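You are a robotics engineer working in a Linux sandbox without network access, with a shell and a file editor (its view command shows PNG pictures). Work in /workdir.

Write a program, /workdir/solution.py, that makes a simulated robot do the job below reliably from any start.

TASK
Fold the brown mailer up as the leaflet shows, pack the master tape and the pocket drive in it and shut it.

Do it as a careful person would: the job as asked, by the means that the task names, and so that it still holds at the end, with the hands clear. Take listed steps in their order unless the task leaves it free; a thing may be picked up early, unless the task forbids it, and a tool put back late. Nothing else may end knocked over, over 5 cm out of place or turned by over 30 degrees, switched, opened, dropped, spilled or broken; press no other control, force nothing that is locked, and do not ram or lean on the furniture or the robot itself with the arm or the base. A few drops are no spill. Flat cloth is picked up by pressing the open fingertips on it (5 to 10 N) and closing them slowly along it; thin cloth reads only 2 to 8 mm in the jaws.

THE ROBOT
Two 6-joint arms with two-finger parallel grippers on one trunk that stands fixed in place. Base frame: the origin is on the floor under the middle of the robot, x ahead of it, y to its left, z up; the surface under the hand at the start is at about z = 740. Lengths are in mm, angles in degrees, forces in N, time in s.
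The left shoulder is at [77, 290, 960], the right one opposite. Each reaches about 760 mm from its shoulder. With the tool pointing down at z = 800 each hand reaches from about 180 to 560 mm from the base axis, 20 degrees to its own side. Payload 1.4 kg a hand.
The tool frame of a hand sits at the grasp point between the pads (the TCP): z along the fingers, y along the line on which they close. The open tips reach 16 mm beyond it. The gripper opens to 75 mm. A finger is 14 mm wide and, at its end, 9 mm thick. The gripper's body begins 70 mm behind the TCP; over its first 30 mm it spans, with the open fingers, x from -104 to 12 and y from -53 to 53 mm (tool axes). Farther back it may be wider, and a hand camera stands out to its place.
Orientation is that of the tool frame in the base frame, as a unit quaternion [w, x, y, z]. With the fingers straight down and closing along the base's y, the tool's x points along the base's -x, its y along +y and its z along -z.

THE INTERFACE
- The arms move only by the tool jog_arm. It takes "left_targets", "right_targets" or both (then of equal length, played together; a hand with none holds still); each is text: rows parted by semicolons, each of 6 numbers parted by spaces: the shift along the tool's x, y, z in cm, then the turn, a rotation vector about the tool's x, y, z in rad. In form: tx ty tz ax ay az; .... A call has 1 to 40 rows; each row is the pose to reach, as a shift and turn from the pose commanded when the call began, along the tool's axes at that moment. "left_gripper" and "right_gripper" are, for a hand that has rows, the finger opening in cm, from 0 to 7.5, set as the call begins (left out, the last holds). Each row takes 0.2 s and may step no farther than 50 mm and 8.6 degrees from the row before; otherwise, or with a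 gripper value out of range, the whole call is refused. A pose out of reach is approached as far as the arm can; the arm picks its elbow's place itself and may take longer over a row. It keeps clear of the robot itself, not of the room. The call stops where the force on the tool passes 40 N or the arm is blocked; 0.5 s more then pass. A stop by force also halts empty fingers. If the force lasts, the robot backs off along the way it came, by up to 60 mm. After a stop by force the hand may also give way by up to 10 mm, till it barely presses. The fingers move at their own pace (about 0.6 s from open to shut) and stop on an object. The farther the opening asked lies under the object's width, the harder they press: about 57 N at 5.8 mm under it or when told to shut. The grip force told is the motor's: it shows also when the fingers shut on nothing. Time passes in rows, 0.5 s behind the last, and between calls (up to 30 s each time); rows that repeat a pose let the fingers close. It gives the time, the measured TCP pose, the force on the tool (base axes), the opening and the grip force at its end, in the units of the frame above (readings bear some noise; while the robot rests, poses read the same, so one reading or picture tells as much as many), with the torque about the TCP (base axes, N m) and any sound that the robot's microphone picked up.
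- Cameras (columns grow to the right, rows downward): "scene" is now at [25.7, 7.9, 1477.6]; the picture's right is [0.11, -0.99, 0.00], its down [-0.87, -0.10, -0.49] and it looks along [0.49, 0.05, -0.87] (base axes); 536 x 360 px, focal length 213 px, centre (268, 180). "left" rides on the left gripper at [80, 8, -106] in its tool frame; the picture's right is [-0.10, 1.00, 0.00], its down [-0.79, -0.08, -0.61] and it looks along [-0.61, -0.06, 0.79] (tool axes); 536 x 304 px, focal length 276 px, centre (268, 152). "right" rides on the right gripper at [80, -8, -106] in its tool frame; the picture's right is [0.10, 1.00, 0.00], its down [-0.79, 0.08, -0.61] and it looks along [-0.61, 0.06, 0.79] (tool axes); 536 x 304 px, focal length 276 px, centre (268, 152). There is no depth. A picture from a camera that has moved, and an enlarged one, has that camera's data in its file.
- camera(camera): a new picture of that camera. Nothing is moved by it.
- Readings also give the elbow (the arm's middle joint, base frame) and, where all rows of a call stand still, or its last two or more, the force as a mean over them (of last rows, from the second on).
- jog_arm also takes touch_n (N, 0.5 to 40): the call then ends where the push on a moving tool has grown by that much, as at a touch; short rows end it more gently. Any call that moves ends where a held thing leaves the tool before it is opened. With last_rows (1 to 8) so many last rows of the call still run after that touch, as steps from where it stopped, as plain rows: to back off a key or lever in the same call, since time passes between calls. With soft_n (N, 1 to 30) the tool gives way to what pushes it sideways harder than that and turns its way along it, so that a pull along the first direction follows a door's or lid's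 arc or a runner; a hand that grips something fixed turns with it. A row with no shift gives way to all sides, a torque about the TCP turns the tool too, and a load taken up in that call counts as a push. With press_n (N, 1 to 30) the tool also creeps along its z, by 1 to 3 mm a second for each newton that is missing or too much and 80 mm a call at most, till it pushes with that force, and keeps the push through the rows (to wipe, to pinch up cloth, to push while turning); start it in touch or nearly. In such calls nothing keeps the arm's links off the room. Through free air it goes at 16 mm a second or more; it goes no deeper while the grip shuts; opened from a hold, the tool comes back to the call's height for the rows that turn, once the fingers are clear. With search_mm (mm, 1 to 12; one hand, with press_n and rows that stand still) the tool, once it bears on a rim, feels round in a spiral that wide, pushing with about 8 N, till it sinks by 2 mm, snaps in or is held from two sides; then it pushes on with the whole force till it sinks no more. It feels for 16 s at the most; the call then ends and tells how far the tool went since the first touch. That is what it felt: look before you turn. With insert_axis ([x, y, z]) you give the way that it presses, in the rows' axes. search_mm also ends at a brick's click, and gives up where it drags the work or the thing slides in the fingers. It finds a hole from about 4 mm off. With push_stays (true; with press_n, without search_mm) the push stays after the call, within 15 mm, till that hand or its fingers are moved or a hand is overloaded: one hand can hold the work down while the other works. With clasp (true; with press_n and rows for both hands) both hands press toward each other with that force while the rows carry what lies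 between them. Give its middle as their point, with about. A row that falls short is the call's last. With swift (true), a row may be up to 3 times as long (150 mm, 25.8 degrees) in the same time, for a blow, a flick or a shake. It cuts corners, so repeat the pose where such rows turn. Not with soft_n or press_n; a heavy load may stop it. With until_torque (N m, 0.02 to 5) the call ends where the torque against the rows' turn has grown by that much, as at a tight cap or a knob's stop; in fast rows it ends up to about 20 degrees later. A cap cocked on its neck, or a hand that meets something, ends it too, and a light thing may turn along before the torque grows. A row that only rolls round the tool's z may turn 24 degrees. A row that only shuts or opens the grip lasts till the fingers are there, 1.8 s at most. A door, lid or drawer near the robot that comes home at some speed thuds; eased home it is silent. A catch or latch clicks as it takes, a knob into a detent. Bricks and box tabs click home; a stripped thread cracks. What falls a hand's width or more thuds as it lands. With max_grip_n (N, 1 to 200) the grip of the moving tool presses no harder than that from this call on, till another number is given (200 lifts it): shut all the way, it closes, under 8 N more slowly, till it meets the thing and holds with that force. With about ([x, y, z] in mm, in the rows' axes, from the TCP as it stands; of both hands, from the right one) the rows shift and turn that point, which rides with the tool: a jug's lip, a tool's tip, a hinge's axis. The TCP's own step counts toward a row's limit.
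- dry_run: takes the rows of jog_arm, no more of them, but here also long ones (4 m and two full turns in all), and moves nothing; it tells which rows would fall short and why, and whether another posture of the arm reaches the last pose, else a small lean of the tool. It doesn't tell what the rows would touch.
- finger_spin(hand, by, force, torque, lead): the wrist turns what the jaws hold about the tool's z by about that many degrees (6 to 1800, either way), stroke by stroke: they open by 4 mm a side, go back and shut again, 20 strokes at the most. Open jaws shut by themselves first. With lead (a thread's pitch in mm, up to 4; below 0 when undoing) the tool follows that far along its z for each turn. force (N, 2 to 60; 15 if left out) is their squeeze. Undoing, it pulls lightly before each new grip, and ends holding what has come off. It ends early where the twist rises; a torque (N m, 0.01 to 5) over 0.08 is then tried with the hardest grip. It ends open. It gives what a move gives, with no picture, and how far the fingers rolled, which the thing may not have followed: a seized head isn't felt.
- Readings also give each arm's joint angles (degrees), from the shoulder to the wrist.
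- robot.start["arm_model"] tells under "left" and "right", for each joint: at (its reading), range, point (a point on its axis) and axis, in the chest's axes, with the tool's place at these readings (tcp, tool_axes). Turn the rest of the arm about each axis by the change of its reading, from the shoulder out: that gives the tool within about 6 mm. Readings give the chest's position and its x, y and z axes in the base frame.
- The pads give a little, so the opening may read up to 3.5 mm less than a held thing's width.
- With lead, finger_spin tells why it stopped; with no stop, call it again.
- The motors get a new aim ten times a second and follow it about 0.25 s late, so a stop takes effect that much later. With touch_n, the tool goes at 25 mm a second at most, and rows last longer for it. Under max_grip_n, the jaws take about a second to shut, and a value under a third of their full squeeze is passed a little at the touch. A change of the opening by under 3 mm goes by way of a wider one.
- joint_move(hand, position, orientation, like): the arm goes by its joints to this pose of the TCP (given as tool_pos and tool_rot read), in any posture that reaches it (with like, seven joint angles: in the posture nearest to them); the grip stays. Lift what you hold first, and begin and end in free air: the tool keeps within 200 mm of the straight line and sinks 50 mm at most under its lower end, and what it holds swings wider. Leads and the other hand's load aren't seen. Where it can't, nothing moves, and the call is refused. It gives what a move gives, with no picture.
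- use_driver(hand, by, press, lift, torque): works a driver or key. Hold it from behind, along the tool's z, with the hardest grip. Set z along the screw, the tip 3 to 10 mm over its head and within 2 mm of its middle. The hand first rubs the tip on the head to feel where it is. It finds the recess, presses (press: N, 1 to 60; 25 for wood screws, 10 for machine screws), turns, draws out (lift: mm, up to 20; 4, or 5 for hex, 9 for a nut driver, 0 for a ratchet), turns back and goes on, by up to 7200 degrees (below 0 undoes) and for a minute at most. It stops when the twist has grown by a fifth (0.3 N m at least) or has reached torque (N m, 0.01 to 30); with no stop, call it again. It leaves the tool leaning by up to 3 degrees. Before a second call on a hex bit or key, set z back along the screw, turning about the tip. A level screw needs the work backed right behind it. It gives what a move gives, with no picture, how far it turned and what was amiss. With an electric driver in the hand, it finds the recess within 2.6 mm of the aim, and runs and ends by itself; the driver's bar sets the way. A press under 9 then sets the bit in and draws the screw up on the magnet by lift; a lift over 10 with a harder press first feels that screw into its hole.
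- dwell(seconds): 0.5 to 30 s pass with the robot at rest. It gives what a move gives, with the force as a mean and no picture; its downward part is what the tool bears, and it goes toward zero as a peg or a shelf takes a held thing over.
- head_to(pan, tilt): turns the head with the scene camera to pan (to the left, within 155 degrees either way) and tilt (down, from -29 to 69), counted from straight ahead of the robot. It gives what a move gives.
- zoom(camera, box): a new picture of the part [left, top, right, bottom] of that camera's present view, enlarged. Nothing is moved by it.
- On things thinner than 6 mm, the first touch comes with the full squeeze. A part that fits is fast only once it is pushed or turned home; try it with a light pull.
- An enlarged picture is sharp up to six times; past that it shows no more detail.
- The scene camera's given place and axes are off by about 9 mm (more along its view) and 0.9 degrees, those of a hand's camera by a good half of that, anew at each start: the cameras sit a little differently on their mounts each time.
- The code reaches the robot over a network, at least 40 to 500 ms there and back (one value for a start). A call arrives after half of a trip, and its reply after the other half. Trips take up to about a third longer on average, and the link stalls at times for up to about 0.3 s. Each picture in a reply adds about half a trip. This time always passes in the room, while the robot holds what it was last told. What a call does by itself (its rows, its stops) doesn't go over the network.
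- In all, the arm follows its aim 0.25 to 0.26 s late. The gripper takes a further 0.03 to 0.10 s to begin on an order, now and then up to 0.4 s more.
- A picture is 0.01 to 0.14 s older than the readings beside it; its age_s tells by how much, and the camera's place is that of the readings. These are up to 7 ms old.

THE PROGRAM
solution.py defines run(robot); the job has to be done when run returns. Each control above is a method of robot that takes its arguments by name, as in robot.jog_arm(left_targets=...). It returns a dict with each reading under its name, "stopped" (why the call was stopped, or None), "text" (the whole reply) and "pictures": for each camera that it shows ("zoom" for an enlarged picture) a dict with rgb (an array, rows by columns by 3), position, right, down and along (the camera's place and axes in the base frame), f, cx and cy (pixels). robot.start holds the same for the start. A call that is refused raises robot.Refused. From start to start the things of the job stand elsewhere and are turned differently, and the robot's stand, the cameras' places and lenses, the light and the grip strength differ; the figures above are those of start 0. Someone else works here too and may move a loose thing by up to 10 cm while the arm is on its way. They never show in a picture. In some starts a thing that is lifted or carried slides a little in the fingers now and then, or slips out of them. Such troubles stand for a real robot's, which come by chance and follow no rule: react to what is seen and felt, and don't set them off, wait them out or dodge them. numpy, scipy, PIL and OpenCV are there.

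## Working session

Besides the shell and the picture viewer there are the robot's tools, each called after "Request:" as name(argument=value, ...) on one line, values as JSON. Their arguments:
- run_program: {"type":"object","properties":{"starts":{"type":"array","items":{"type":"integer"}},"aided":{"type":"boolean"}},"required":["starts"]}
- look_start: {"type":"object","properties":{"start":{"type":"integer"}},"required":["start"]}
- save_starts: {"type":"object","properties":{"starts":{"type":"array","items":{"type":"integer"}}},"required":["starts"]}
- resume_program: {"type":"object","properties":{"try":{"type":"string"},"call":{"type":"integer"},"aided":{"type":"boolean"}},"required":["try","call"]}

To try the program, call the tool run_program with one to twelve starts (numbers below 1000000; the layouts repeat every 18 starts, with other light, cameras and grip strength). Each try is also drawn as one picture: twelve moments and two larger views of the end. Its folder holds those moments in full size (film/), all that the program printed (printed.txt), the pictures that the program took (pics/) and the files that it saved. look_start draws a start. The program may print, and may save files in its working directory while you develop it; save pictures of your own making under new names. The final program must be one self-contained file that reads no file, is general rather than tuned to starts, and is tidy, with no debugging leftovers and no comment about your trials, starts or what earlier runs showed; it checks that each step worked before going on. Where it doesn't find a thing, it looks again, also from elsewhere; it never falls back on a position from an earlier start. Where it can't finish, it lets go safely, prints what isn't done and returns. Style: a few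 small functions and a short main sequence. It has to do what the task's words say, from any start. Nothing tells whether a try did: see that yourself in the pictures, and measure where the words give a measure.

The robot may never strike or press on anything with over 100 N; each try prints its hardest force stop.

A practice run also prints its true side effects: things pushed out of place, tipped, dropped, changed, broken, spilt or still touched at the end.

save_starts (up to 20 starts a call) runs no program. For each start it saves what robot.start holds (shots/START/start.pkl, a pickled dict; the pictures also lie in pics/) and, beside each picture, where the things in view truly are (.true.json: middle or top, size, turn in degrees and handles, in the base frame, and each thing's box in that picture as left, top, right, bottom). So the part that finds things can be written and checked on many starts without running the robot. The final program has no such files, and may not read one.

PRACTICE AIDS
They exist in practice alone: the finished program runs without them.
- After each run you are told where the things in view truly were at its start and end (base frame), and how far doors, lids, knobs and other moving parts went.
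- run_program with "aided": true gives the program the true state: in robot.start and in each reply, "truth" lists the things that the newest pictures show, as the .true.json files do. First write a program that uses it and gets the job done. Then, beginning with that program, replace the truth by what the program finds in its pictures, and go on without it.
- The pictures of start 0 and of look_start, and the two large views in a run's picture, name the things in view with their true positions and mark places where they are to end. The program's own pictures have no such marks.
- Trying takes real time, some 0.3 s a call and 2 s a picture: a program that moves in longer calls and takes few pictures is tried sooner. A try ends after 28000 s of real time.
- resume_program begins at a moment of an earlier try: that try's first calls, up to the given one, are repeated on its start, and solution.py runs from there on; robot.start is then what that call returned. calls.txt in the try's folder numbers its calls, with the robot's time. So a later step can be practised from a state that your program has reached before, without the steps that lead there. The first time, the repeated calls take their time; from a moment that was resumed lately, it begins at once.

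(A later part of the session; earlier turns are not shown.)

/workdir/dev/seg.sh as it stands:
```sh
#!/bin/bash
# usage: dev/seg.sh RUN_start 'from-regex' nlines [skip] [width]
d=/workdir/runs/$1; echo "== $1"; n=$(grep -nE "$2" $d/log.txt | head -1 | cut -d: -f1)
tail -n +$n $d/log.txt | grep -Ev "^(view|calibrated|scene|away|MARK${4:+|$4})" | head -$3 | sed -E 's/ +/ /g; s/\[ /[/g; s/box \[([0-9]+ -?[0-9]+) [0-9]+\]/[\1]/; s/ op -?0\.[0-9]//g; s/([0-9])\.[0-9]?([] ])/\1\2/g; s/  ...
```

```bash
cd /workdir; for s in 147 150; do dev/seg.sh 056_start$s '^MARK ears' 30 'rock|touch|lift' 200 ; done; echo; grep -B8 -A4 'passed its limit' runs/056_start144/log.txt | cut -c1-250;  grep -B8 -A4 'passed its limit' runs/056_start147/log.txt | cut -c1-250
```

```text
== 056_start147
carried #198 [385 50] -91/0 L [-24 -50 35] F [-0 -0 1 ] op 2.0
look #204 fit 0.96 box [382 55 741 ] -90 err [-2 5] 0 tilt 0 fw=85(86) bw=65(65?) llw=16(16)
held #209 [389 46] -90/0 fw=86 bw=89 l=-1 L [-55 53 86] F [-0 0 -14] op 2 LIMIT {'left': (4, [-2, 40, 55, 88, 34, -70])}
look #210 fit 0.96 box [386 51 741 ] -88 err [-2 5] 1 tilt 0 fw=85(86) bw=89(89) llw=16(-1)
look #217 fit 0.96 box [385 53 741 ] -89 err [-1 6] 1 tilt 0 fw=85(86) bw=89(89) llw=16(0)
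roll 64 22 #219 [387 47] -91/0 row=72 rwt=7 riw=7 fw=86? bw=89 l=-1 llw=0 R [149 -11 94] F [-0 -0 0] op 61.7
roll 90 70 #220 [387 47] -91/0 row=90 rwt=53 riw=14 fw=86 bw=89 l=-1 llw=0 R [81 -10 71] F [-0 -0 -2] op 61.7
roll 90 152 #221 [387 47] -91/0 row=89 rwt=97 riw=59 fw=86 bw=89 l=-1 llw=0 R [93 -11 28] F [2 -0 -2] op 62.1
deep #223 [387 47] -90/0 row=89 rwt=95 riw=54 fw=86 bw=89 R [74 -12 18] F [0 0 -0] op 46.0
shut #225 [387 47] -90/0 row=90 rwt=68 riw=112 fw=86 bw=91 l=-3 R [80 -12 18] F [-0 0 -1] op 8 L [-57 48 85] F [-0 -2 -14] op 2.3
 TEXT#232 heard: click
STOPPED stopped in row 3 (right hand): the held thing left the tool; the commanded pose is now the measured one
look #245 fit 0.88 box [383 52 741 ] -90 err [-2 6] 0 tilt 0 fw=85(86) bw=91(91?) llw=7(7)
held #250 [383 45] -91/4 fw=86 bw=91 l=0 L [-58 51 88] F [0 1 -14] op 2.1
look #251 fit 0.87 box [383 52 741 ] -90 err [0 7] 0 tilt 3 fw=89(86) bw=90(91) llw=8(0)
stood #253 [383 46] -91/0 row=90 rwt=80 riw=99 R [79 -26 18] F [-0 0 -0] op 39.9
roll 90 138 #254 [383 46] -91/0 row=90 rwt=80 riw=99 fw=86 bw=90 l=-3 llw=1 R [101 -26 19] F [0 -0 -0] op 61.9
FAILED the right wall is caught #255 [383 46] -91/0 R [76 -8 79] F [0 -0 1] op 61 L [-59 50 89] F [0 1 -15] op 2.1
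look #261 fit 0.93 box [378 52 741 ] -90 err [-2 6] 0 tilt 0 fw=85(86) bw=90(90?) llw=6(6)
carried #267 [387 -14] -91/1 L [-29 -49 38] F [0 -0 -0 ] op 2.2
look #273 fit 0.95 box [386 -6 741 ] -89 err [-1 7] 1 tilt 0 fw=88(90?) bw=90(89?) llw=6(6)
held #278 [387 -14] -90/2 fw=90 bw=89 l=0 R [59 53 94] F [0 -0 -15 ] op 2.3
flatten #280 [388 -14] -91/4 llw=-25 l=4 bw=89 L [-104 66 122] F [-0 1 0]
flat #281 [388 -14] -91/4 llw=-3 l=4 bw=89 L [-149 5 139] F [-0 -0 0]
look #283 fit 0.91 box [389 -6 741 ] -90 err [1 7] 1 tilt 4 fw=93(90) bw=89(89) 
look #290 fit 0.90 box [387 -8 741 ] -89 err [0 7] 0 tilt 2 fw=91(90) bw=88(88) llw=-5(-3) 
roll 65 22 #292 [387 -16] -90/0 low=69 lwt=8 liw=8 fw=90? bw=85 l=4 llw=-3 L [-146 -11 97] F [0 0 -0] op 61.8
roll 90 70 #293 [387 -16] -90/0 low=90 lwt=55 liw=14 fw=90? bw=85? l=4 llw=-3 L [-77 -9 73] F [0 -0 -2] op 61.8
roll 90 152 #294 [387 -16] -90/0 low=90 lwt=97 liw=63 fw=90 bw=85? l=4 llw=-3? L [-89 -13 28 ] F [-2 0 -2] op 61.9
deep #296 [388 -15] -90/0 low=89 lwt=94 liw=55 fw=89 bw=85? L [-72 -10 25] F [-0 2 -3] op 45.8
== 056_start150
held #164 [388 21] -90/1 fw=86 bw=91 l=-2 L [-54 59 89] F [-1 -1 -14] op 2 LIMIT {'left': (4, [2, 47, 44, 88, 34, -66])}
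look #165 fit 0.95 box [391 18 740] -90 err [3 -2] -0 tilt 1 fw=85(86) bw=89(91) llw=23(-1)
look #172 fit 0.95 box [391 19 740] -90 err [3 -2] -0 tilt 0 fw=84(86) bw=89(90) llw=23(-0)
roll 63 22 #174 [388 22] -90/0 row=68 rwt=12 riw=7 fw=86? bw=90 l=-1 llw=-0 R [149 -12 93] F [-0 -0 0] op 62.0
roll 90 71 #175 [388 22] -90/0 row=90 rwt=51 riw=14 fw=86 bw=90 l=-1 llw=-0 R [79 -11 72] F [-1 0 -3] op 62.0
roll 90 152 #176 [388 22] -90/0 row=89 rwt=97 riw=60 fw=86 bw=90 l=-2 llw=-0 R [92 -12 28] F [1 -0 -3 ] op 62.2
deep #178 [386 20] -90/0 row=89 rwt=95 riw=56 fw=86 bw=90 R [76 -11 16] F [0 0 0] op 46.2
shut #180 [385 20] -90/0 row=90 rwt=69 riw=111 fw=86 bw=91 l=-2 R [80 -10 17] F [0 0 -0] op 8 L [-58 46 88 ] F [-0 -3 -14] op 2.3
 TEXT#187 heard: click
STOPPED stopped in row 3 (right hand): the held thing left the tool; the commanded pose is now the measured one
look #200 fit 0.86 box [382 18 740] -90 err [3 -2 ] 0 tilt 0 fw=84(86?) bw=91(91?) llw=21(8)
held #205 [377 19] -90/3 fw=86 bw=91 l=-0 L [-56 51 92] F [-0 -0 -15] op 2.0
look #206 fit 0.86 box [382 17 740] -90 err [5 -1] 0 tilt 3 fw=88(86) bw=89(91) llw=21(0)
roll 89 5 #208 [377 19] -90/3 row=90 rwt=80 riw=98 fw=86? bw=91 l=-0 llw=0 R [117 -11 102] F [-0 0 -1] op 61.8
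roll 90 74 #209 [377 19] -90/3 row=90 rwt=80 riw=98 fw=86 bw=91 l=-0 llw=0 R [81 -20 63] F [-0 0 -1] op 61.8
roll 90 152 #210 [377 19] -90/0 row=90 rwt=81 riw=98 fw=86 bw=88 l=-0 llw=0 R [104 -23 18] F [0 0 -0] op 61.9
FAILED the right wall is caught #211 [377 19] -90/0 R [136 -11 101 ] F [0 -0 0] op 61 L [-56 53 92] F [-0 -0 -15] op 2.0
look #217 fit 0.96 box [380 17 740] -89 err [4 -1] 0 tilt 0 fw=84(86?) bw=88(88?) llw=11(8)
held #222 [375 19] -90/1 fw=85 bw=88 l=1 R [58 54 90] F [0 -1 -14] op 2.2
flatten #224 [376 20] -91/3 llw=-26 l=3 bw=88 L [-107 64 121] F [0 1 -0]
flat #225 [376 20] -91/3 llw=-3 l=3 bw=88 L [-150 6 139] F [0 -0 0]
look #227 fit 0.95 box [381 18 740] -90 err [5 -1] 0 tilt 3 fw=87(85) bw=87(88) 
look #234 fit 0.96 box [380 16 740] -89 err [5 -1] 0 tilt 2 fw=86(85) bw=87(87) 
roll 64 27 #236 [375 18] -90/0 low=73 lwt=7 liw=6 fw=85? bw=86 l=4 llw=-3 L [-143 -8 97] F [0 0 -0] op 61.5
roll 90 74 #237 [375 18] -90/0 low=90 lwt=58 liw=13 fw=85? bw=86? l=4 llw=-3 L [-78 -8 71 ] F [0 -0 -2 ] op 61.5
roll 90 152 #238 [375 18] -90/0 low=89 lwt=96 liw=64 fw=85 bw=86? l=4 llw=-3? L [-92 -10 29 ] F [-1 -0 -2] op 62.1
deep #240 [374 20] -90/0 low=89 lwt=94 liw=58 fw=85 bw=86? L [-74 -11 19] F [-0 0 -0] op 45.6
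shut #242 [374 19] -90/0 low=90 lwt=68 liw=112 fw=85 bw=86? l=2 L [-79 -11 19] F [-0 1 -1] op 8 R [56 50 89] F [0 -4 -14] op 2.2
 TEXT#248 heard: click
look #258 fit 0.96 box [382 18 740] -89 err [4 -1] 0 tilt 0 fw=84(86?) bw=88(89?) 

saw       #45 pocket drive 0.75 [ 474.5 -248.5  740.8] 26 err [-5.5  5.5] 2 tilt 0
slid master tape #49 t=147 box [476  83 742] -16/0  R [   5.3 -456.3   15.5] F [ 0.4 -1.7 -5.7] op 0.0
look      #52 fit 0.95 box [470.   88.3 740.8] -15.3 err [-6.   5.3] 0.7 tilt 0 
saw       #54 master tape 0.83 [ 351.5 -353.5  740.8] 117 err [-2.5  6.5] 0 tilt 0
saw       #54 pocket drive 0.75 [ 474.5 -248.5  740.8] 26 err [-5.5  5.5] 2 tilt 0
dragged   #58 t=175 box [433   4 742] -27/0  R [  9.8 -92.5   1.1] F [-1.2 -2.8 -3.4] op 0.0 L [-75.  136.1   3.1] F [ 1.9 -2.8 -6.1] op 0.0
look      #61 fit 0.14 box [368.9  42.9 740.8] -43.5 err [-64.1  38.9] -16.5 tilt 0 
look      #62 fit 0.84 box [427.4   9.  740.8] -26.9 err [-5.6  5. ] 0.1 tilt 0 
STOPPED stopped in row 11 (right hand): the force on the tool passed its limit at 40 N (the readings are from after the stop); the commanded pose is now the measured one
FAILED a move was stopped #65 t=205 box [416   1 742] -32/0  R [ -33.7 -119.8    1.2] F [-0. -0.  0.] op 0.0 L [-83.3 135.8   3.5] F [ 0. -0. -0.] op 0.0
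look      #70 fit 0.95 box [410.5   6.3 740.8] -31.9 err [-5.5  5.3] 0.1 tilt 0 
dragged   #73 t=221 box [391   0 742] -40/0  R [ 31.1 -90.    3.4] F [-2.6 -1.5 -5.5] op 0.2 L [-82.1 139.6   3.1] F [ 1.1 -1.9 -5.2] op 0.0
look      #76 fit 0.93 box [385.5   5.4 740.8] -39.7 err [-5.5  5.4] 0.3 tilt 0 
MARK tray 314
carried   #320 t=721 box [386  49 744] -91/2  L [-23.4 -49.4  41.1] F [-0.1  0.2 -0.1] op 2.4
look      #326 fit 0.92 box [383.7  55.5 741. ] -89.9 err [-2.3  7.5] 1.1 tilt 0 fw=88(89) bw=89(88?) rfe=95(89?) rbe=82(89?) row=87(90?) rwt=91(80.1) riw=90(99?) lfe=100(89) lbe=85(89) low=89(90) lwt=89(79.6) liw=89(100)
saw       #328 master tape 0.78 [ 623.5 -151.5  741. ] -98 err [-0.5  8.5] 1 tilt 0
saw       #328 pocket drive 0.82 [ 517.5 -233.5  741. ] -17 err [0.5 7.5] 1 tilt 0
saw       #330 pocket drive 0.02 [369.2  75.  744. ] 13 err [-147.8  316. ] 31 tilt 0
saw       #332 pocket drive 0.82 [ 517.5 -233.5  741. ] -17 err [0.5 7.5] 1 tilt 0
saw       #335 pocket drive 0.72 [ 509. -233.  741.] -16 err [-8.  8.] 2 tilt 0
STOPPED stopped in row 7 (right hand): the force on the tool passed its limit at 40 N (the readings are from after the stop); the commanded pose is now the measured one
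FAILED a move was stopped #336 t=756 box [386  48 741] -91/0  R [288.8 120.6  -4.7] F [ 0.  0. -0.] op 74.5 L [-215.1  -72.5  187.6] F [ 0. -0.  0.] op 45.2
look      #341 fit 0.94 box [383.7  55.6 741. ] -89.9 err [-2.3  7.6] 1.1 tilt 0 fw=87(89) bw=89(88?) rfe=95(89?) rbe=83(89?) row=88(90?) rwt=91(80.1) riw=90(99?) lfe=100(89) lbe=85(89) low=89(90) lwt=89(79.6) liw=88(100)
saw       #342 pocket drive 0.02 [369.2  76.1 744. ] 13 err [-147.8  317.1] 31 tilt 0
saw       #344 pocket drive 0.82 [ 517.5 -233.5  741. ] -17 err [0.5 7.5] 1 tilt 0
```

```bash
cd /workdir; cat src/o_place.py
```

```text
MIDDLE = vec(0, 45, 0)  # the flat blank lies within 230 mm of this point
SLIDING = .42  # friction of card on the table
WORKING_ROOM = {1: (355, 205, 0), 0: (0, 0, 0), -1: (-295, 125, 0)}  # how far a hand that works from the side stands out


def placed(job, point, where, yaw):
    """The mailer's frame with this point of it at this place."""
    R = turn(Z, yaw)
    return Frame(vec(*where, job.box.p[2]) - R @ (point * vec(1, 1, 0)), R)


def best_place(job, point, where, yaws, landings, outline=corners({}), ahead=slice(-90, 91, 5)):
    """The mailer's frame with a point of it near a place: its outline clear of other things at each yaw,
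    and at the last with room on the table to land a finger at some spots."""
    places = np.insert(np.mgrid[ahead, -90:91:5].reshape(2, -1).T + where, 2, 0, axis=1)[:, None]
    clear = job.table.clear(places + np.concatenate([(outline - point) @ turn(Z, yaw).T for yaw in yaws]))
    inside = job.table.inside(places + (np.array(landings) - point) @ turn(Z, yaws[-1]).T)
    lack = np.maximum(15 - clear.min(axis=1), 0) + np.maximum(22 - inside.min(axis=1), 0)
    return placed(job, point, places[np.argmin(np.linalg.norm(places[:, 0, :2] - where, axis=1) + 5 * lack), 0, :2], yaws[-1])


def blank_place(job):
    """Where the front wall's edge is handy for the right hand and the lid's wing for the left, and neither is too near the trunk."""
    places = [best_place(job, MIDDLE, (400, 40), [yaw], [(26, -124, 0), (-92, 211, 0)]) for yaw in (-47, -41, -35)]
    return next((place for place in places if place.p[0] > 340), places[-1])


def tray_place(job, side=0, flap=0, spot=(0, 0, 0)):
    """Where the mailer stands once its walls are up: with room for a hand on one side and, if need be, table beyond a side flap's end or at a spot."""
    outline = np.vstack([corners({'front wall': 90, 'back wall': 66}), np.linspace(0, WORKING_ROOM[side], 16)])
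    places = [best_place(job, np.zeros(3), (386, 25), [yaw], [(flap * 224, -27, 0), spot], outline, slice(-5, 31, 5)) for yaw in (-90, 14 * flap - 90)]
    return places[int(places[0].p[0] > 405)]


def lies_at(job, goal, point=(0, 0, 0), turned=4):
    return np.linalg.norm(job.box(point) - goal(point)) < 11.5 and abs(wrap(job.box.yaw - goal.yaw)) < turned


def slide(job, sides, goal, force, extra=1.):
    """Takes the mailer to the goal with hands that press on it or grip it."""
    grasps, start, twist = {side: job.now(side) for side in sides}, job.box, wrap(goal.yaw - job.box.yaw)
    pivot = np.mean([grasp.p for grasp in grasps.values()], axis=0)
    poses = [placed(job, pivot, (start(pivot) + share * (goal(pivot) - start(pivot)))[:2], start.yaw + share * twist)
             for share in np.linspace(0, extra, 9)]
    ways = {}
    for side, grasp in grasps.items():
        path = [pose @ grasp for pose in poses]
        heading = np.gradient([step.p for step in path], axis=0)
        heading /= np.linalg.norm(heading, axis=1)[:, None] + .3
        ways[side] = [(path[0], -force * Z)] + [(step, force * (SLIDING * h - Z)) for step, h in zip(path, heading)]
    job.hands.move(ways, speed=90)
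    job.box = goal


def press_spots(start, goal):
    """For each hand, a spot well inside the blank, far out on its own side and clear of the trunk, and how the hand stands there."""
    inside = cv2.erode(np.uint8(LABELS >= 0), np.ones((57, 57)))[::20, ::20]
    spots, pose = np.insert(np.argwhere(inside)[:, ::-1] * 10. - GRID, 2, 0, axis=1), start.toward(goal, .5)
    ahead, left, _ = (pose(spots) - (370, pose(MIDDLE)[1], 0)).T
    cost = .8 * np.maximum(np.abs(ahead) - 15, 0) + 3 * np.maximum(305 - np.minimum(start(spots), goal(spots))[:, 0], 0)
    return {side: (spots[np.argmin(np.abs(left + side * 125) + cost)], turn(Z, -90 - pose.yaw) @ hand(side, out=28, roll=72)) for side in NAME}


def drag(job):
    """Presses the fingertips of both hands on the flat blank, and slides and turns it toward its place."""
    goal = blank_place(job)
    twist = wrap(goal.yaw - job.box.yaw)
    if abs(twist) > 48:
        goal = best_place(job, MIDDLE, (400, 40), job.box.yaw + np.sign(twist) * np.arange(0, 45, 11), [MIDDLE])
    spots = press_spots(job.box, goal).items()
    job.both({side: [at(spot + 80 * Z, R), at(spot + 35 * Z, R)] for side, (spot, R) in spots}, speed=220, grip=0)
    job.both({side: [at(spot + 2 * Z, R)] for side, (spot, R) in spots}, speed=50)
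    slide(job, NAME, goal, 6, 1.1)
    report(job, 'dragged', '', 1, -1)


def place_blank(job):
    attempt(job, 'turn the flat mailer', drag, lambda: lies_at(job, blank_place(job), MIDDLE, 6), tries=9)


def place_tray(job, side=0, flap=0, spot=(0, 0, 0)):
    """Moves the mailer by its front wall."""
    def carry(job):
        grip_front(job, -1, 28, 9, 0)
        slide(job, [-1], goal, 0)
        report(job, 'carried', '', -1)
    goal = tray_place(job, side, flap, spot)
    attempt(job, 'set the mailer straight', carry, lambda: lies_at(job, goal), {'back wall': (56, 100)})
```

```bash
cd /workdir; grep -E '^look +#(245|251|261) ' runs/056_start147/log.txt; grep -E '^look +#(200|206|217) ' runs/056_start150/log.txt; for s in 144 145 146 149 151 152 153 157 159; do grep -A6 'heard: click' runs/056_start$s/log.txt | grep -E '^look' | sed -E 's/.*(fit [0-9.]+).*(bw=[^ ]+).*(row=.*riw=[^ ]+).*/\1 \2 \3/' | head -1; done; python3 - <<'E'
import cv2,numpy as np
ims=[cv2.imread(p) for p in ('runs/056_start147/look245.png','runs/056_start150/look200.png')]
cv2.imwrite('pics/s.png',cv2.resize(np.hstack(ims),None,fx=1.3,fy=1.3))
E
```

```text
look      #245 fit 0.88 box [383.5  52.7 741. ] -90.3 err [-2.5  6.7] 0.7 tilt 0 fw=85(86) bw=91(91?) rfe=98(90?) rbe=83(90?) row=89(90?) rwt=43(79.8) riw=43(100?) lfe=98(97) lbe=85(84) llw=7(7)
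look      #251 fit 0.87 box [383.3  52.5 741. ] -90.1 err [0.3 7.5] 0.9 tilt 3 fw=89(86) bw=90(91) rfe=98(90?) rbe=82(90?) row=88(90?) rwt=43(79.8) riw=43(100?) lfe=98(97) lbe=85(84) llw=8(0)
look      #261 fit 0.93 box [378.9  52.7 741. ] -90.5 err [-2.1  6.7] 0.5 tilt 0 fw=85(86) bw=90(90?) rfe=96(90?) rbe=82(90?) row=88(90?) rwt=90(80.0) riw=90(99?) lfe=98(97) lbe=85(84) llw=6(6)
look      #200 fit 0.86 box [382.6  18.  740.6] -90.2 err [ 3.6 -2. ] 0.8 tilt 0 fw=84(86?) bw=91(91?) rfe=97(90) rbe=82(90?) row=90(90) lfe=97(97) lbe=84(84) llw=21(8)
look      #206 fit 0.86 box [382.   17.9 740.6] -90.0 err [ 5.  -1.1] 0.0 tilt 3 fw=88(86) bw=89(91) rfe=96(90?) rbe=81(90?) row=90(90?) lfe=97(97) lbe=84(84) llw=21(0)
look      #217 fit 0.96 box [380.4  17.4 740.6] -89.9 err [ 4.4 -1.6] 0.1 tilt 0 fw=84(86?) bw=88(88?) rfe=97(89) rbe=81(89?) row=88(90) rwt=90(81.3) riw=90(98) lfe=97(97) lbe=84(84) llw=11(8)
fit 0.91 bw=90(91?) row=88(90) rwt=90(79.7) riw=90(100?)
fit 0.95 bw=90(91?) row=87(90) rwt=90(80.3) riw=90(99?)
fit 0.96 bw=90(91?) row=89(90) rwt=90(79.7) riw=89(100?)
fit 0.95 bw=90(91?) row=88(90) rwt=90(79.0) riw=90(100)
fit 0.94 bw=90(91?) row=88(90?) rwt=90(80.4) riw=90(99?)
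fit 0.96 bw=90(91?) row=88(90?) rwt=90(76.2) riw=90(103?)
fit 0.96 bw=90(91?) row=88(90) rwt=90(79.1) riw=90(100)
fit 0.91 bw=91(91?) row=89(90) rwt=90(79.2) riw=90(100?)
fit 0.90 bw=91(91) row=88(90?) rwt=90(79.9) riw=89(99?)
```

View /workdir/pics/s.png

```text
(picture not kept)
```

```bash
cd /workdir; cat src/o_things.py; grep -A22 '^#336 ' runs/056_start147/replies.txt | cut -c1-200; grep -A22 '^#65 ' runs/056_start144/replies.txt | cut -c1-200
```

```text
HAND_VIEWS = [at((260, -90, 190), hand(1, 0, -25)), at((315, 10, 190), hand(1, 0, 0, 90)), at((240, 30, 190), hand(1, 0, 0, 90))]


def item_views(job):
    """Pictures of the table: first the scene camera's, then the right hand's from several places."""
    make_way(job, 1, high=True)
    yield job.scene_picture(vec(450, -130, job.box.p[2]) + CUBE * (260, 380, 0))
    for view in HAND_VIEWS:
        job.hands.move({1: [view]}, Frame((380, 0, job.box.p[2]), turn(Z, -90)), speed=220, grip=0)
        yield job.hand_picture(1)


def see_items(job, names):
    """Finds items anywhere on the table."""
    best = dict.fromkeys(names, (0, None))
    for picture in item_views(job):
        job.table.crop(picture)
        for name in names:
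            if best[name][0] < .55:
                best[name] = max(best[name], find_item(picture, name, vec(450, -130, job.box.p[2]), 380), key=lambda found: found[0])
                saw(job, picture, name, *best[name])
        if min(score for score, _ in best.values()) >= .55:
            break
    make_way(job, 1)
    for name, (score, item) in best.items():
        if score < .3:
            raise Failed('the %s is not to be seen' % name)
        job.items[name] = item
        job.table.forget(item.p, 85)


def from_shoulder(job, points):
    return np.asarray(points)[..., :2] - job.hands.arm[1].points[0, :2]


def from_walls(job, points):
    """How far points of the table lie from all card that stands up."""
    card = corners(job.angle)
    return np.linalg.norm((job.box(card[card[:, 2] > 30]) - points[..., None, :])[..., :2], axis=-1).min(axis=-1, initial=1000)


def reaching(job, point):
    """How the right hand stands to press on a point: it leans toward its shoulder when far, away from it when near, and away from upright card."""
    x, y = from_shoulder(job, point)
    near = np.interp(np.hypot(x, y), [150, 290, 400, 650], [-25, 0, 0, 48])
    out = np.interp(from_walls(job, point), [110, 190], [28, -15])
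    return turn(vec(y, -x, 0) / np.hypot(x, y), near) @ turn(Z, -90) @ hand(1, out, 0, 90)


def slide_item(job, name, goal):
    """Presses shut fingers on an item and slides it over the table."""
    start = job.items[name](ITEMS[name] * Z)
    path = np.linspace(start, (*goal[:2], start[2]), 12)
    R, heading = reaching(job, start), (path[-1] - start) / (np.linalg.norm(path[-1] - start) + 1)
    job.hands.move({1: [at(start + 70 * Z - 30 * R[:, 2], R), at(start + 30 * Z, R)]}, speed=220, grip=0)
    job.hands.move({1: [at(start - 2 * Z, R, -force * Z) for force in (0, 1, 2, 4, 7, 7)]}, speed=50)
    if job.hands.arm[1].true_pose().p[2] < start[2] - 11:
        raise Failed('the fingers missed the ' + name)
    job.hands.move({1: [at(point, reaching(job, point), 7 * (SLIDING * heading - Z)) for point in path]}, speed=110)
    report(job, 'slid ' + name, '', 1)


def from_card(job, points):
    card = job.box(EDGE_POINT[CUT])[:, :2]
    return np.where(panel_at(job.box.inverse()(points)) < 0, np.linalg.norm(points[:, None, :2] - card, axis=2).min(axis=1), 0)


def room(job, points):
    """How far an item at these points would lie outside the space in which the blank is turned and folded."""
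    across, along, _ = tray_place(job, 1, 1).inverse()(points).T
    turning = np.linalg.norm((points - blank_place(job)(MIDDLE))[:, :2], axis=1) - 275
    return np.min([turning, np.maximum(np.abs(along + 20) - 95, across - 365), from_card(job, points) - 65], axis=0)


def free_spots(job, name, lack):
    """Spots to slide an item to, the best first: where nothing is lacking, well on the table, in easy reach and clear of the other item."""
    points, start = job.table.points[::2, ::2].reshape(-1, 3), job.items[name].p
    points = points[job.table.inside(points) > 40]
    reach = np.linalg.norm(from_shoulder(job, points), axis=1)
    cost = 20 * (np.maximum(lack(points), 0) + np.maximum(65 - job.table.inside(points), 0) + np.maximum(65 - job.table.clear(points), 0))
    cost += 2 * np.maximum(np.abs(reach - 335) - 90, 0) + .3 * np.linalg.norm(points - start, axis=1)
    for other in job.items.keys() - {name}:
        gaps = np.linalg.norm(np.linspace(start, points, 12) - job.items[other].p, axis=2)
        cost += 20 * np.maximum(125 - gaps[-1], 0) + 4 * np.maximum(95 - gaps.min(axis=0), 0)
    return points[cost.argsort()]


def park(job, name):
    """Slides an item out of the way of the folding. The left hand holds the blank down if it lies on it."""
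    if from_card(job, job.items[name].p[None])[0] < 50:
        spot, R = press_spots(job.box, job.box)[-1]
        hold(job, -1, spot[:2], R, -12 * Z)
    slide_item(job, name, free_spots(job, name, lambda points: 10 - room(job, points))[0])


def clear_space(job):
    """Parks the items that lie in the way, the outer one first."""
    for _ in range(8):
        see_items(job, ITEMS)
        spare = {name: room(job, item.p[None])[0] for name, item in job.items.items()}
        names = [name for name in ITEMS if spare[name] < -12]
        if not names:
            return
        try_once(job, lambda job: park(job, max(names, key=spare.get)))
    raise Failed('could not slide the %s out of the way' % ' and the '.join(names))


def grasp_stance(job, item, margin=0):
    """How the right hand can stand to grip an item across its width, clear of the mailer and the room's walls, or None."""
    arm = job.hands.arm[1]
    if item.p[0] > 280 + margin and from_walls(job, item.p) > 135 + margin:
        for out in 0, -12, 12:
            for grasp in sorted((item, item @ Frame(R=turn(Z, 180))), key=lambda grasp: grasp.gap(job.box)[1]):
                q, miss = arm.solve(grasp @ Frame((15, 0, 60), hand(1, out, 0, 90)), arm.q)
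                pose, joints, axes = arm.links(q)
                outermost = np.r_[pose([(-110, 55, -90), (-110, -55, -90), (100, 0, -128)]), joints[3] + np.outer((70, -70), axes[3])]
                spare = np.degrees(np.minimum(q - arm.limits[0], arm.limits[1] - q)).min()
                if miss < 1 and spare > 6 + margin / 3 and job.table.clear(outermost, aloft=True).min() > 10 + margin:
                    return grasp, hand(1, out, 0, 90)
    return None


def handy_spot(job, name):
    """The spot to slide an item to so that the hand can grip it."""
    spots = free_spots(job, name, lambda points: np.maximum(155 - from_walls(job, points), np.linalg.norm(points - job.box((300, 0, 0)), axis=1) / 10))
    return next((spot for margin in (18, 6) for spot in spots[:240:3] if grasp_stance(job, Frame(spot, job.items[name].R), margin)), spots[0])


def holds(job, name):
    if abs(job.hands.arm[1].opening - ITEMS[name][1]) > 6:
        raise Failed('the %s is not in the fingers' % name)


def pick_up(job, name, grasp, R):
    """Checks an item's place with the hand's camera, and grips it. Gives the pose of the grip."""
    job.hands.move({1: [at((15, 0, 110), R), at((15, 0, 60), R)]}, grasp, speed=220, grip=75)
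    picture = job.hand_picture(1)
    score, item = find_item(picture, name, grasp.p, 40)
    saw(job, picture, name, score, item)
    twist = wrap(2 * (item.yaw - grasp.yaw)) / 2
    if score < .5 or abs(twist) > 15:
        raise Failed('the %s has been moved' % name)
    grasp = Frame(item.p, turn(Z, twist) @ grasp.R)
    job.hands.move({1: [at(32 * Z, R), at(-3 * Z, R), at(-3 * Z, R, -4 * Z)]}, grasp, speed=60)
    report(job, 'table', '', 1)
    height = job.now(1).p[2] + 7  # the fingertips have felt where the table is
    job.hands.move({1: [at(height * Z, R)]}, grasp)
    job.hands.grip(1, 0)
    report(job, 'gripped', '', 1)
    return grasp @ Frame(height * Z, R)


def lay_in(job, name, level):
    """Carries an item, as low as the wall allows, to the middle of the mailer and lays it down at this height."""
    R, pose = turn(X, 7) @ hand(1, 5, 0, 90), job.now(1)
    holds(job, name)
    way = [at((x, pose.p[1], 40), pose.R) for x in (pose.p[0], max(pose.p[0], 270))] + [at((270, -25, 42), R), at((175, -25, 45), R)]
    job.go(1, *way, at((165, -28, 92), R), at((0, -20, 90), R), at((0, -4, 75), R), speed=130)
    holds(job, name)
    job.go(1, at((0, 4, level + 11), R), speed=60)
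    report(job, 'lowered', 'l fw', 1)
    job.hands.grip(1, ITEMS[name][1] + 6)
    job.go(1, at((0, -4, level + 70), R), at((0, -25, 120), R), speed=100)


def fetch(job, name, level):
    """Packs an item, or first slides it to where the hand can grip it."""
    see_items(job, [name])
    stance = grasp_stance(job, job.items[name])
    if stance is None:
        return slide_item(job, name, handy_spot(job, name))
    picked = pick_up(job, name, *stance)
    try:
        lay_in(job, name, level)
    except Failed:
        job.hands.move({1: [at(100 * Z, picked.R), at(2 * Z, picked.R)]}, Frame(picked.p), speed=130)
        job.hands.grip(1, 75)
        raise


def is_packed(job, name, level):
    picture = job.close_up()
    score, item = find_item(picture, name, job.box(level * Z), 40)
    saw(job, picture, name, score, item)
    return score > .35 and (np.abs(job.box.inverse()(item.p)[:2]) < (40, 28)).all()


def pack(job):
    """Packs first the item that is the handier, and the other on top of it."""
    place_tray(job, 1, spot=(270, 40, 0))
    see_items(job, ITEMS)
    level = 3
    for name in sorted(ITEMS, key=lambda name: grasp_stance(job, job.items[name]) is None):
        attempt(job, 'pack the ' + name, lambda job: fetch(job, name, level), lambda: is_packed(job, name, level), tries=8)
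        del job.items[name]
        level += ITEMS[name][2]
#336 sent [array([ 502., -235.,  820.]), array([316., 270., 951.])]
time_s: 756.3
left_tool_pos: [316.9, 270.4, 948.4]
left_tool_rot: [0.095, 0.267, 0.946, -0.16]
left_contact_force: [-0.5, -0.7, 0.6]
left_wrist_torque: [-0.01, 0.01, 0.0]
left_opening: 45.2
left_grasp_force: 0.1
left_joint angles: [-1.6, 0.4, 0.0, 111.5, 63.0, 69.2, -32.2]
left_elbow: [82.1, 301.2, 1223.5]
right_tool_pos: [503.9, -238.8, 755.4]
right_tool_rot: [0.072, 0.139, 0.987, -0.025]
right_contact_force: [-0.5, 0.4, 0.1]
right_wrist_torque: [-0.02, 0.0, 0.01]
right_opening: 74.5
right_grasp_force: 0.0
right_joint angles: [7.5, 54.0, 0.0, 76.9, 41.8, 94.9, 23.1]
right_elbow: [292.6, -272.8, 1112.2]
right joints allow a turn about the tool's z of: [90.0, -140.0]
chest position: [-0.0, 0.0, 960.0]
chest axes: [[1.0, 0.0, 0.0], [0.0, 1.0, 0.0], [0.0, 0.0, 1.0]]
head pan, tilt: [0.0, 62.1]
stops so far: 1, the hardest at 40 N
#65 sent [array([419., -92., 761.]), array([420., 173., 761.])]
time_s: 204.8
left_tool_pos: [416.5, 171.7, 762.6]
left_tool_rot: [0.131, 0.574, 0.778, -0.218]
left_contact_force: [1.1, 0.6, -0.1]
left_wrist_torque: [0.06, -0.07, -0.03]
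left_opening: 0.0
left_grasp_force: 39.0
left_joint angles: [12.5, 39.7, 0.0, 104.0, 32.4, 60.8, -59.3]
left_elbow: [241.3, 259.4, 1162.8]
right_tool_pos: [346.7, -87.6, 761.2]
right_tool_rot: [0.174, -0.525, 0.817, 0.161]
right_contact_force: [-1.5, -0.2, -0.3]
right_wrist_torque: [0.0, -0.07, 0.01]
right_opening: 0.0
right_grasp_force: 0.1
right_joint angles: [31.3, 28.5, 0.0, 125.5, 5.5, 71.2, -30.7]
right_elbow: [185.4, -225.3, 1190.8]
left joints allow a turn about the tool's z of: [50.0, -180.0]
right joints allow a turn about the tool's z of: [160.0, -90.0]
chest position: [0.0, -0.1, 960.0]
chest axes: [[1.0, 0.0, 0.0], [0.0, 1.0, 0.0], [0.0, 0.0, 1.0]]
head pan, tilt: [-0.1, 62.1]
```

```bash
cd /workdir; ls dev loc; cat dev/mk.sh dev/m17.py; cat /tmp/l.sh; sed -n 60,200p src/b_model.py; cat src/c_see.py
```

```text
dev:
build.sh
e1.py
e10.py
e2.py
e3.py
e4.py
e5.py
e6.py
e7.py
e8.py
e9.py
ev.py
kin.py
log.sh
m1.py
m10.py
m11.py
m12.py
m13.py
m14.py
m15.py
m16.py
m17.py
m18.py
m2.py
m3.py
m4.py
m5.py
m6.py
m7.py
m8.py
m9.py
mk.sh
model.py
mot.py
names.py
pk.py
room.py
seg.sh
sheet.py
src047
src053
src054
src055
src056
src_v1
t1.py
t10.py
t2.py
t3.py
t4.py
t5.py
t6.py
t7.py
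t8.py
t9.py
tb.py
top.py
true_poses.json
v.py
v1.py
v10.py
v2.py
v3.py
v4.py
v5.py
v6.py
v7.py
v8.py
v9.py
vh.py

loc:
a1.py
a10.py
a11.py
a12.py
a2.py
a20.py
a21.py
a22.py
a23.py
a24.py
a25.py
a26.py
a27.py
a3.py
a4.py
a5.py
a6.py
a7.py
a8.py
a9.py
b1.py
b2.py
back.pkl
back1.pkl
body.pkl
c1.py
c2.py
c3.py
c4.py
clear.py
ears.pkl
earsleft.pkl
earsright.pkl
front.pkl
g1.py
g2.py
g3.py
g4.py
guard.py
h.py
held.pkl
mk_ears.py
one.pkl
packed.pkl
sim.py
square.pkl
t0.py
t1.py
t2.py
tmp.pkl
tray.pkl
tuck.pkl
two.pkl
wings.pkl
#!/bin/bash
# usage: dev/mk.sh main.py [RUN MARK]  (development build with truth helpers; STATE = the mark of that run)
cd /workdir; (cat src/a_core.py src/b_model.py src/c_see.py src/d_table.py dev/model.py src/m_job.py src/x_dev.py src/n_step.py src/o_*.py src/p_*.py
if [ -n "$2" ]; then python3 -c "
import pickle,glob,sys
f=sorted(glob.glob('runs/$2*/marks.pkl'))[-1]; s=pickle.load(open(f,'rb'))['$3']; print('STATE =',repr(s)); print('resume',f,s[1]['calls'][1],file=sys.stderr)"; else echo "STATE = None"; fi
cat "$1") > solution.py
python3 dev/names.py
def main(job):
    clear_space(job)
    place_blank(job)
    mark(job, 'placed')
    fold_walls(job)
    pack(job)
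    mark(job, 'packed')
    close_up_lid(job)
    job.hands.dwell(10); look(job); report(job, 'end', 'fw bw l tf llw rlw'); shot(job, rad=110)
l() { python3 loc/t2.py $1 2>&1 | grep -v '^look\|^saw' | sed -E 's/ +/ /g; s/ (R|L) \[[^]]*\] F \[[^]]*\] op -?[0-9.]+//g; s/ [LR]\.f\|[a-z]+//g; s/ NEAR$//; s/ #[0-9]+ t=[0-9]+ box//' | cut -c1-220; }
lf() { python3 loc/t2.py $1 2>&1 | grep -v '^look\|^saw' | sed -E 's/ +/ /g; s/ NEAR$//; s/ #[0-9]+ t=[0-9]+ box//; s/([0-9])\.[0-9]?([] ])/\1\2/g' | cut -c1-220; }
            yield vec(*(a + (b - a) * (i + .5) / count), 0), vec(b[1] - a[1], a[0] - b[0], 0) / length


def panel_edges():
    """Points round the panels: their panels, places, outward normals and the panels beyond them (-1 at a cut edge)."""
    edges = [(i, p, n, panel_at(p + 1.2 * n)) for i, panel in enumerate(PANELS.values()) for p, n in along_outline(panel[3], 4)]
    edges += [(0, p, -n, -1) for slot in SLOTS for p, n in along_outline(slot, 2.2)]
    return [np.array(column) for column in zip(*edges)]


EDGE_PANEL, EDGE_POINT, EDGE_NORMAL, EDGE_BEYOND = panel_edges()
CUT = EDGE_BEYOND < 0


def panel_frames(angle):
    """For each panel, the frame that takes its flat middle plane to its place in the folded mailer."""
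    frames = {None: Frame(1.5 * Z)}
    for name, (parent, point, axis, _) in PANELS.items():
        R, point = turn(axis, angle.get(name, 0)), vec(*point, 0)
        frames[name] = frames[parent] @ Frame(point - R @ point, R)
    return {name: frames[name] for name in PANELS}


def corners(angle):
    return np.concatenate([frame(np.insert(PANELS[name][3], 2, 0, axis=1)) for name, frame in panel_frames(angle).items()])


def hidden(points, eye, frames):
    """Which of the points a panel hides from the eye."""
    behind = np.zeros(len(points), bool)
    for label, frame in enumerate(frames):
        start, end = frame.inverse()(eye), frame.inverse()(points)
        for height in (-1.2, 1.2):
            share = (start[2] - height) / (start[2] - end[:, 2] + 1e-9)
            behind |= (share > 0) & (share < 1) & (panel_at(start + share[:, None] * (end - start)) == label) \
                & ((1 - share) * np.linalg.norm(end - start, axis=1) > 1.5)
    return behind


class Picture:
    """A camera's picture and the camera's place as it is told."""

    def __init__(self, data):
        self.rgb = np.float32(data['rgb'])
        axes = np.array([data['right'], data['down'], data['along']], float).T
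        self.camera = Frame(data['position'], Rotation.from_matrix(axes).as_matrix())
        self.f, self.centre = data['f'], vec(data['cx'], data['cy']) - .5
        self.free = np.ones(self.rgb.shape[:2], np.float32)  # 0 where the robot is in the way
        self.slopes = {}
        self.brown = np.log((self.rgb[..., 0] + 10) / (self.rgb[..., 2] + 10))  # low on the table, highest on upright card
        self.light = np.log(self.rgb.mean(axis=2) + 10)

    def project(self, points):
        """The pixels of points that are given in the camera's frame."""
        return self.centre + self.f * points[..., :2] / np.maximum(points[..., 2:], 10)

    def seen(self, frames):
        return [self.camera.inverse() @ frame for frame in frames]

    def block(self, hulls):
        """Marks what lies behind these parts of the robot as hidden."""
        for points in map(self.camera.inverse(), hulls):
            if points[:, 2].min() > 15:
                cv2.fillConvexPoly(self.free, cv2.convexHull(np.int32(self.project(points))), 0)

    def on_plane(self, pixels, height):
        """Where the rays through these pixels meet a level plane."""
        rays = np.insert((pixels - self.centre) / self.f, 2, 1, axis=-1) @ self.camera.R.T
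        return self.camera.p + rays * (height - self.camera.p[2]) / rays[..., 2:]

    def contrast(self, pixels, normals, blur):
        """How strongly the card's brown, or else its brightness, falls off at the pixels, along the normals."""
        if blur not in self.slopes:
            smooth = cv2.GaussianBlur(np.dstack([self.brown, .3 * self.light]), (0, 0), blur)
            self.slopes[blur] = [cv2.Sobel(smooth, -1, *order) * self.free[..., None] * blur / 3.2 for order in ((1, 0), (0, 1))]
        dx, dy = (sample(slope, pixels) for slope in self.slopes[blur])
        across, along = -dx * normals[..., :1] - dy * normals[..., 1:], dx * normals[..., 1:] - dy * normals[..., :1]
        return np.tanh(np.maximum(across - .7 * np.abs(along), 0).max(axis=-1) / .25)


def sample(image, pixels):
    flat = np.float32(pixels).reshape(len(pixels), -1, 2)
    return cv2.remap(image, flat, None, cv2.INTER_LINEAR).reshape(pixels.shape[:-1] + image.shape[2:])


def nudge(values):
    """The frame for a shift in mm and a turn in degrees."""
    return Frame(values[:3], turn(np.radians(values[3:6])))


class Edges:
    """The points on the mailer's edges that a camera should see. The frames take the panels into the camera's frame."""

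    def __init__(self, picture, frames):
        self.picture = picture
        eyes = np.array([frame.inverse().p for frame in frames])[EDGE_PANEL] - EDGE_POINT
        face, rim = 1.5 * np.sign(eyes[:, 2:]) * Z, CUT & ((eyes * EDGE_NORMAL).sum(axis=1) > 0)
        self.panel, self.point = EDGE_PANEL, EDGE_POINT + np.where(rim[:, None], -face, face)
        points = self.place(frames)
        pixels = picture.project(points)
        along, out = (picture.project(self.place(frames, step)) - pixels for step in (np.cross(EDGE_NORMAL, Z), EDGE_NORMAL))
        self.normal = along[:, ::-1] * (1, -1) / (np.linalg.norm(along, axis=1)[:, None] + 1e-9)
        self.normal *= np.sign((self.normal * out).sum(axis=1))[:, None]
        axes = np.array([picture.camera.R @ frame.R[:, 2] for frame in frames])
        own, other = axes[EDGE_PANEL], axes[EDGE_BEYOND]
        outline = (other * (points @ picture.camera.R.T)).sum(axis=1) * face[:, 2] > 0
        crease = ((own * other).sum(axis=1) < .8) & (outline | (np.abs(own[:, 2]) < np.abs(other[:, 2]) - .3))
        self.keep((CUT | crease) & (points[:, 2] > 40) & (sample(picture.free, pixels) > .5) & ~hidden(points, np.zeros(3), frames)
                  & (np.linalg.norm(along, axis=1) * points[:, 2] > .35 * picture.f))

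    def keep(self, chosen):
        self.panel, self.point, self.normal = self.panel[chosen], self.point[chosen], self.normal[chosen]

    def place(self, frames, step=0):
        R, p = np.array([f.R for f in frames]), np.array([f.p for f in frames])
        return np.einsum('nij,nj->ni', R[self.panel], self.point + step) + p[self.panel]

    def pixels(self, frames):
        return self.picture.project(self.place(frames))

    def score(self, frames, shifts, blur):
        """For each point and each shift of it in the picture, how well it lies on an edge."""
        return self.picture.contrast(self.pixels(frames)[:, None] + shifts, self.normal[:, None], blur)

    def match(self, frames, reach):
        """Looks for the edges in the picture, across their run."""
        steps = np.linspace(-reach, reach, 49)
        score = self.score(frames, steps[:, None] * self.normal[:, None], max(.8, reach / 8))
        best = (score * (1 - .4 * (steps / reach) ** 2)).argmax(axis=1)
        self.found = self.pixels(frames) + steps[best, None] * self.normal
        self.weight = score[np.arange(len(best)), best] * (np.abs(steps[best]) < reach)

    def misses(self, frames):
        return ((self.pixels(frames) - self.found) * self.normal).sum(axis=1) * self.weight


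def adjust(misses, values, spread, tolerance, trust=None):
    """Robust least squares, where each value is thought to lie within its spread of zero."""
    for _ in range(5):
        miss = misses(values)
        J = np.array([(misses(values + step) - miss) / .01 for step in np.eye(len(values)) * .01]).T
        weight = .3 / (1 + (miss / tolerance) ** 2) ** 2 / (trust or tolerance) ** 2
        values = values - np.linalg.solve(J.T * weight @ J + np.diag(spread ** -2.), J.T * weight @ miss + values / spread ** 2)
    return values


def fit(picture, frames_for, values, spread, reaches):
    """Changes the values till the model lies on the picture's edges. Gives them, and the edges."""
    for reach in reaches:
        edges = Edges(picture, frames_for(values))
        if len(edges.panel) < 20:
            raise Failed('the mailer is out of sight')
        edges.match(frames_for(values), reach)
        values = adjust(lambda v: edges.misses(frames_for(v)), values, spread, reach / 3)
    return values, edges


def aim_camera(picture, frames, reach=44):
    """The turn of the camera, in degrees, that roughly lays the model on the picture."""
    shifts = np.mgrid[-reach:reach + 1:2, -reach:reach + 1:2].reshape(2, -1).T
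    best = (-1, None)
    for roll in range(-6, 7, 2):
        rolled = [Frame(R=turn(Z, roll)) @ frame for frame in frames]
        score = Edges(picture, rolled).score(rolled, shifts, 3).sum(axis=0)
        u, v = np.degrees(shifts[score.argmax()] / picture.f) * .85
        best = max(best, (score.max(), (-v, u, roll)))
    return best[1]


def find_blank(picture, table):
    """The frame of the flat blank, from a search of the whole table."""
    grid = np.mgrid[50:800:4, -450:550:4].transpose(1, 2, 0)
    pixels = picture.project(picture.camera.inverse()(np.insert(grid, 2, table + 3, axis=2)))
    smooth = cv2.GaussianBlur(sample(picture.brown, pixels), (0, 0), 1.2)
    free = cv2.erode(sample(picture.free, pixels), np.ones((5, 5)))
    slope = np.array([cv2.Sobel(smooth, -1, *order) * free for order in ((0, 1), (1, 0))])
    slope /= np.linalg.norm(slope, axis=0) + .2
    best = (-np.inf,)
    for yaw in range(0, 360, 3):
        kernel = np.zeros((2, 141, 141), np.float32)
        rows, columns, _ = np.int32(EDGE_POINT[CUT] @ turn(Z, yaw).T / 4 + 70.5).T
        for axis in (0, 1):
            np.add.at(kernel[axis], (rows, columns), -EDGE_NORMAL[CUT] @ turn(Z, yaw)[axis])
        score = sum(cv2.filter2D(slope[axis], -1, kernel[axis], borderType=cv2.BORDER_CONSTANT) for axis in (0, 1))
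        best = max(best, (score.max(), *grid.reshape(-1, 2)[score.argmax()], yaw))
    return Frame((*best[1:3], table), turn(Z, best[3]))


def find_fingertips(pictures, guesses):
    """The pixels of the fingertips: the top of what is dark in all the pictures, near each guess."""
    bright = np.max([p.rgb.sum(axis=2) / np.median(p.rgb.sum(axis=2)) for p in pictures], axis=0)
    tips = []
    for u, v in np.int32(guesses) - 28:
        window = cv2.resize(bright[v:v + 56, u:u + 56], None, fx=4, fy=4)
        rows, columns = np.nonzero(window < np.percentile(window, (3, 70)).mean())
        tips.append((u + (columns[rows <= rows.min() + 6].mean() + .5) / 4 - .5, v + rows.min() / 4 - .5))
    return np.array(tips)
```

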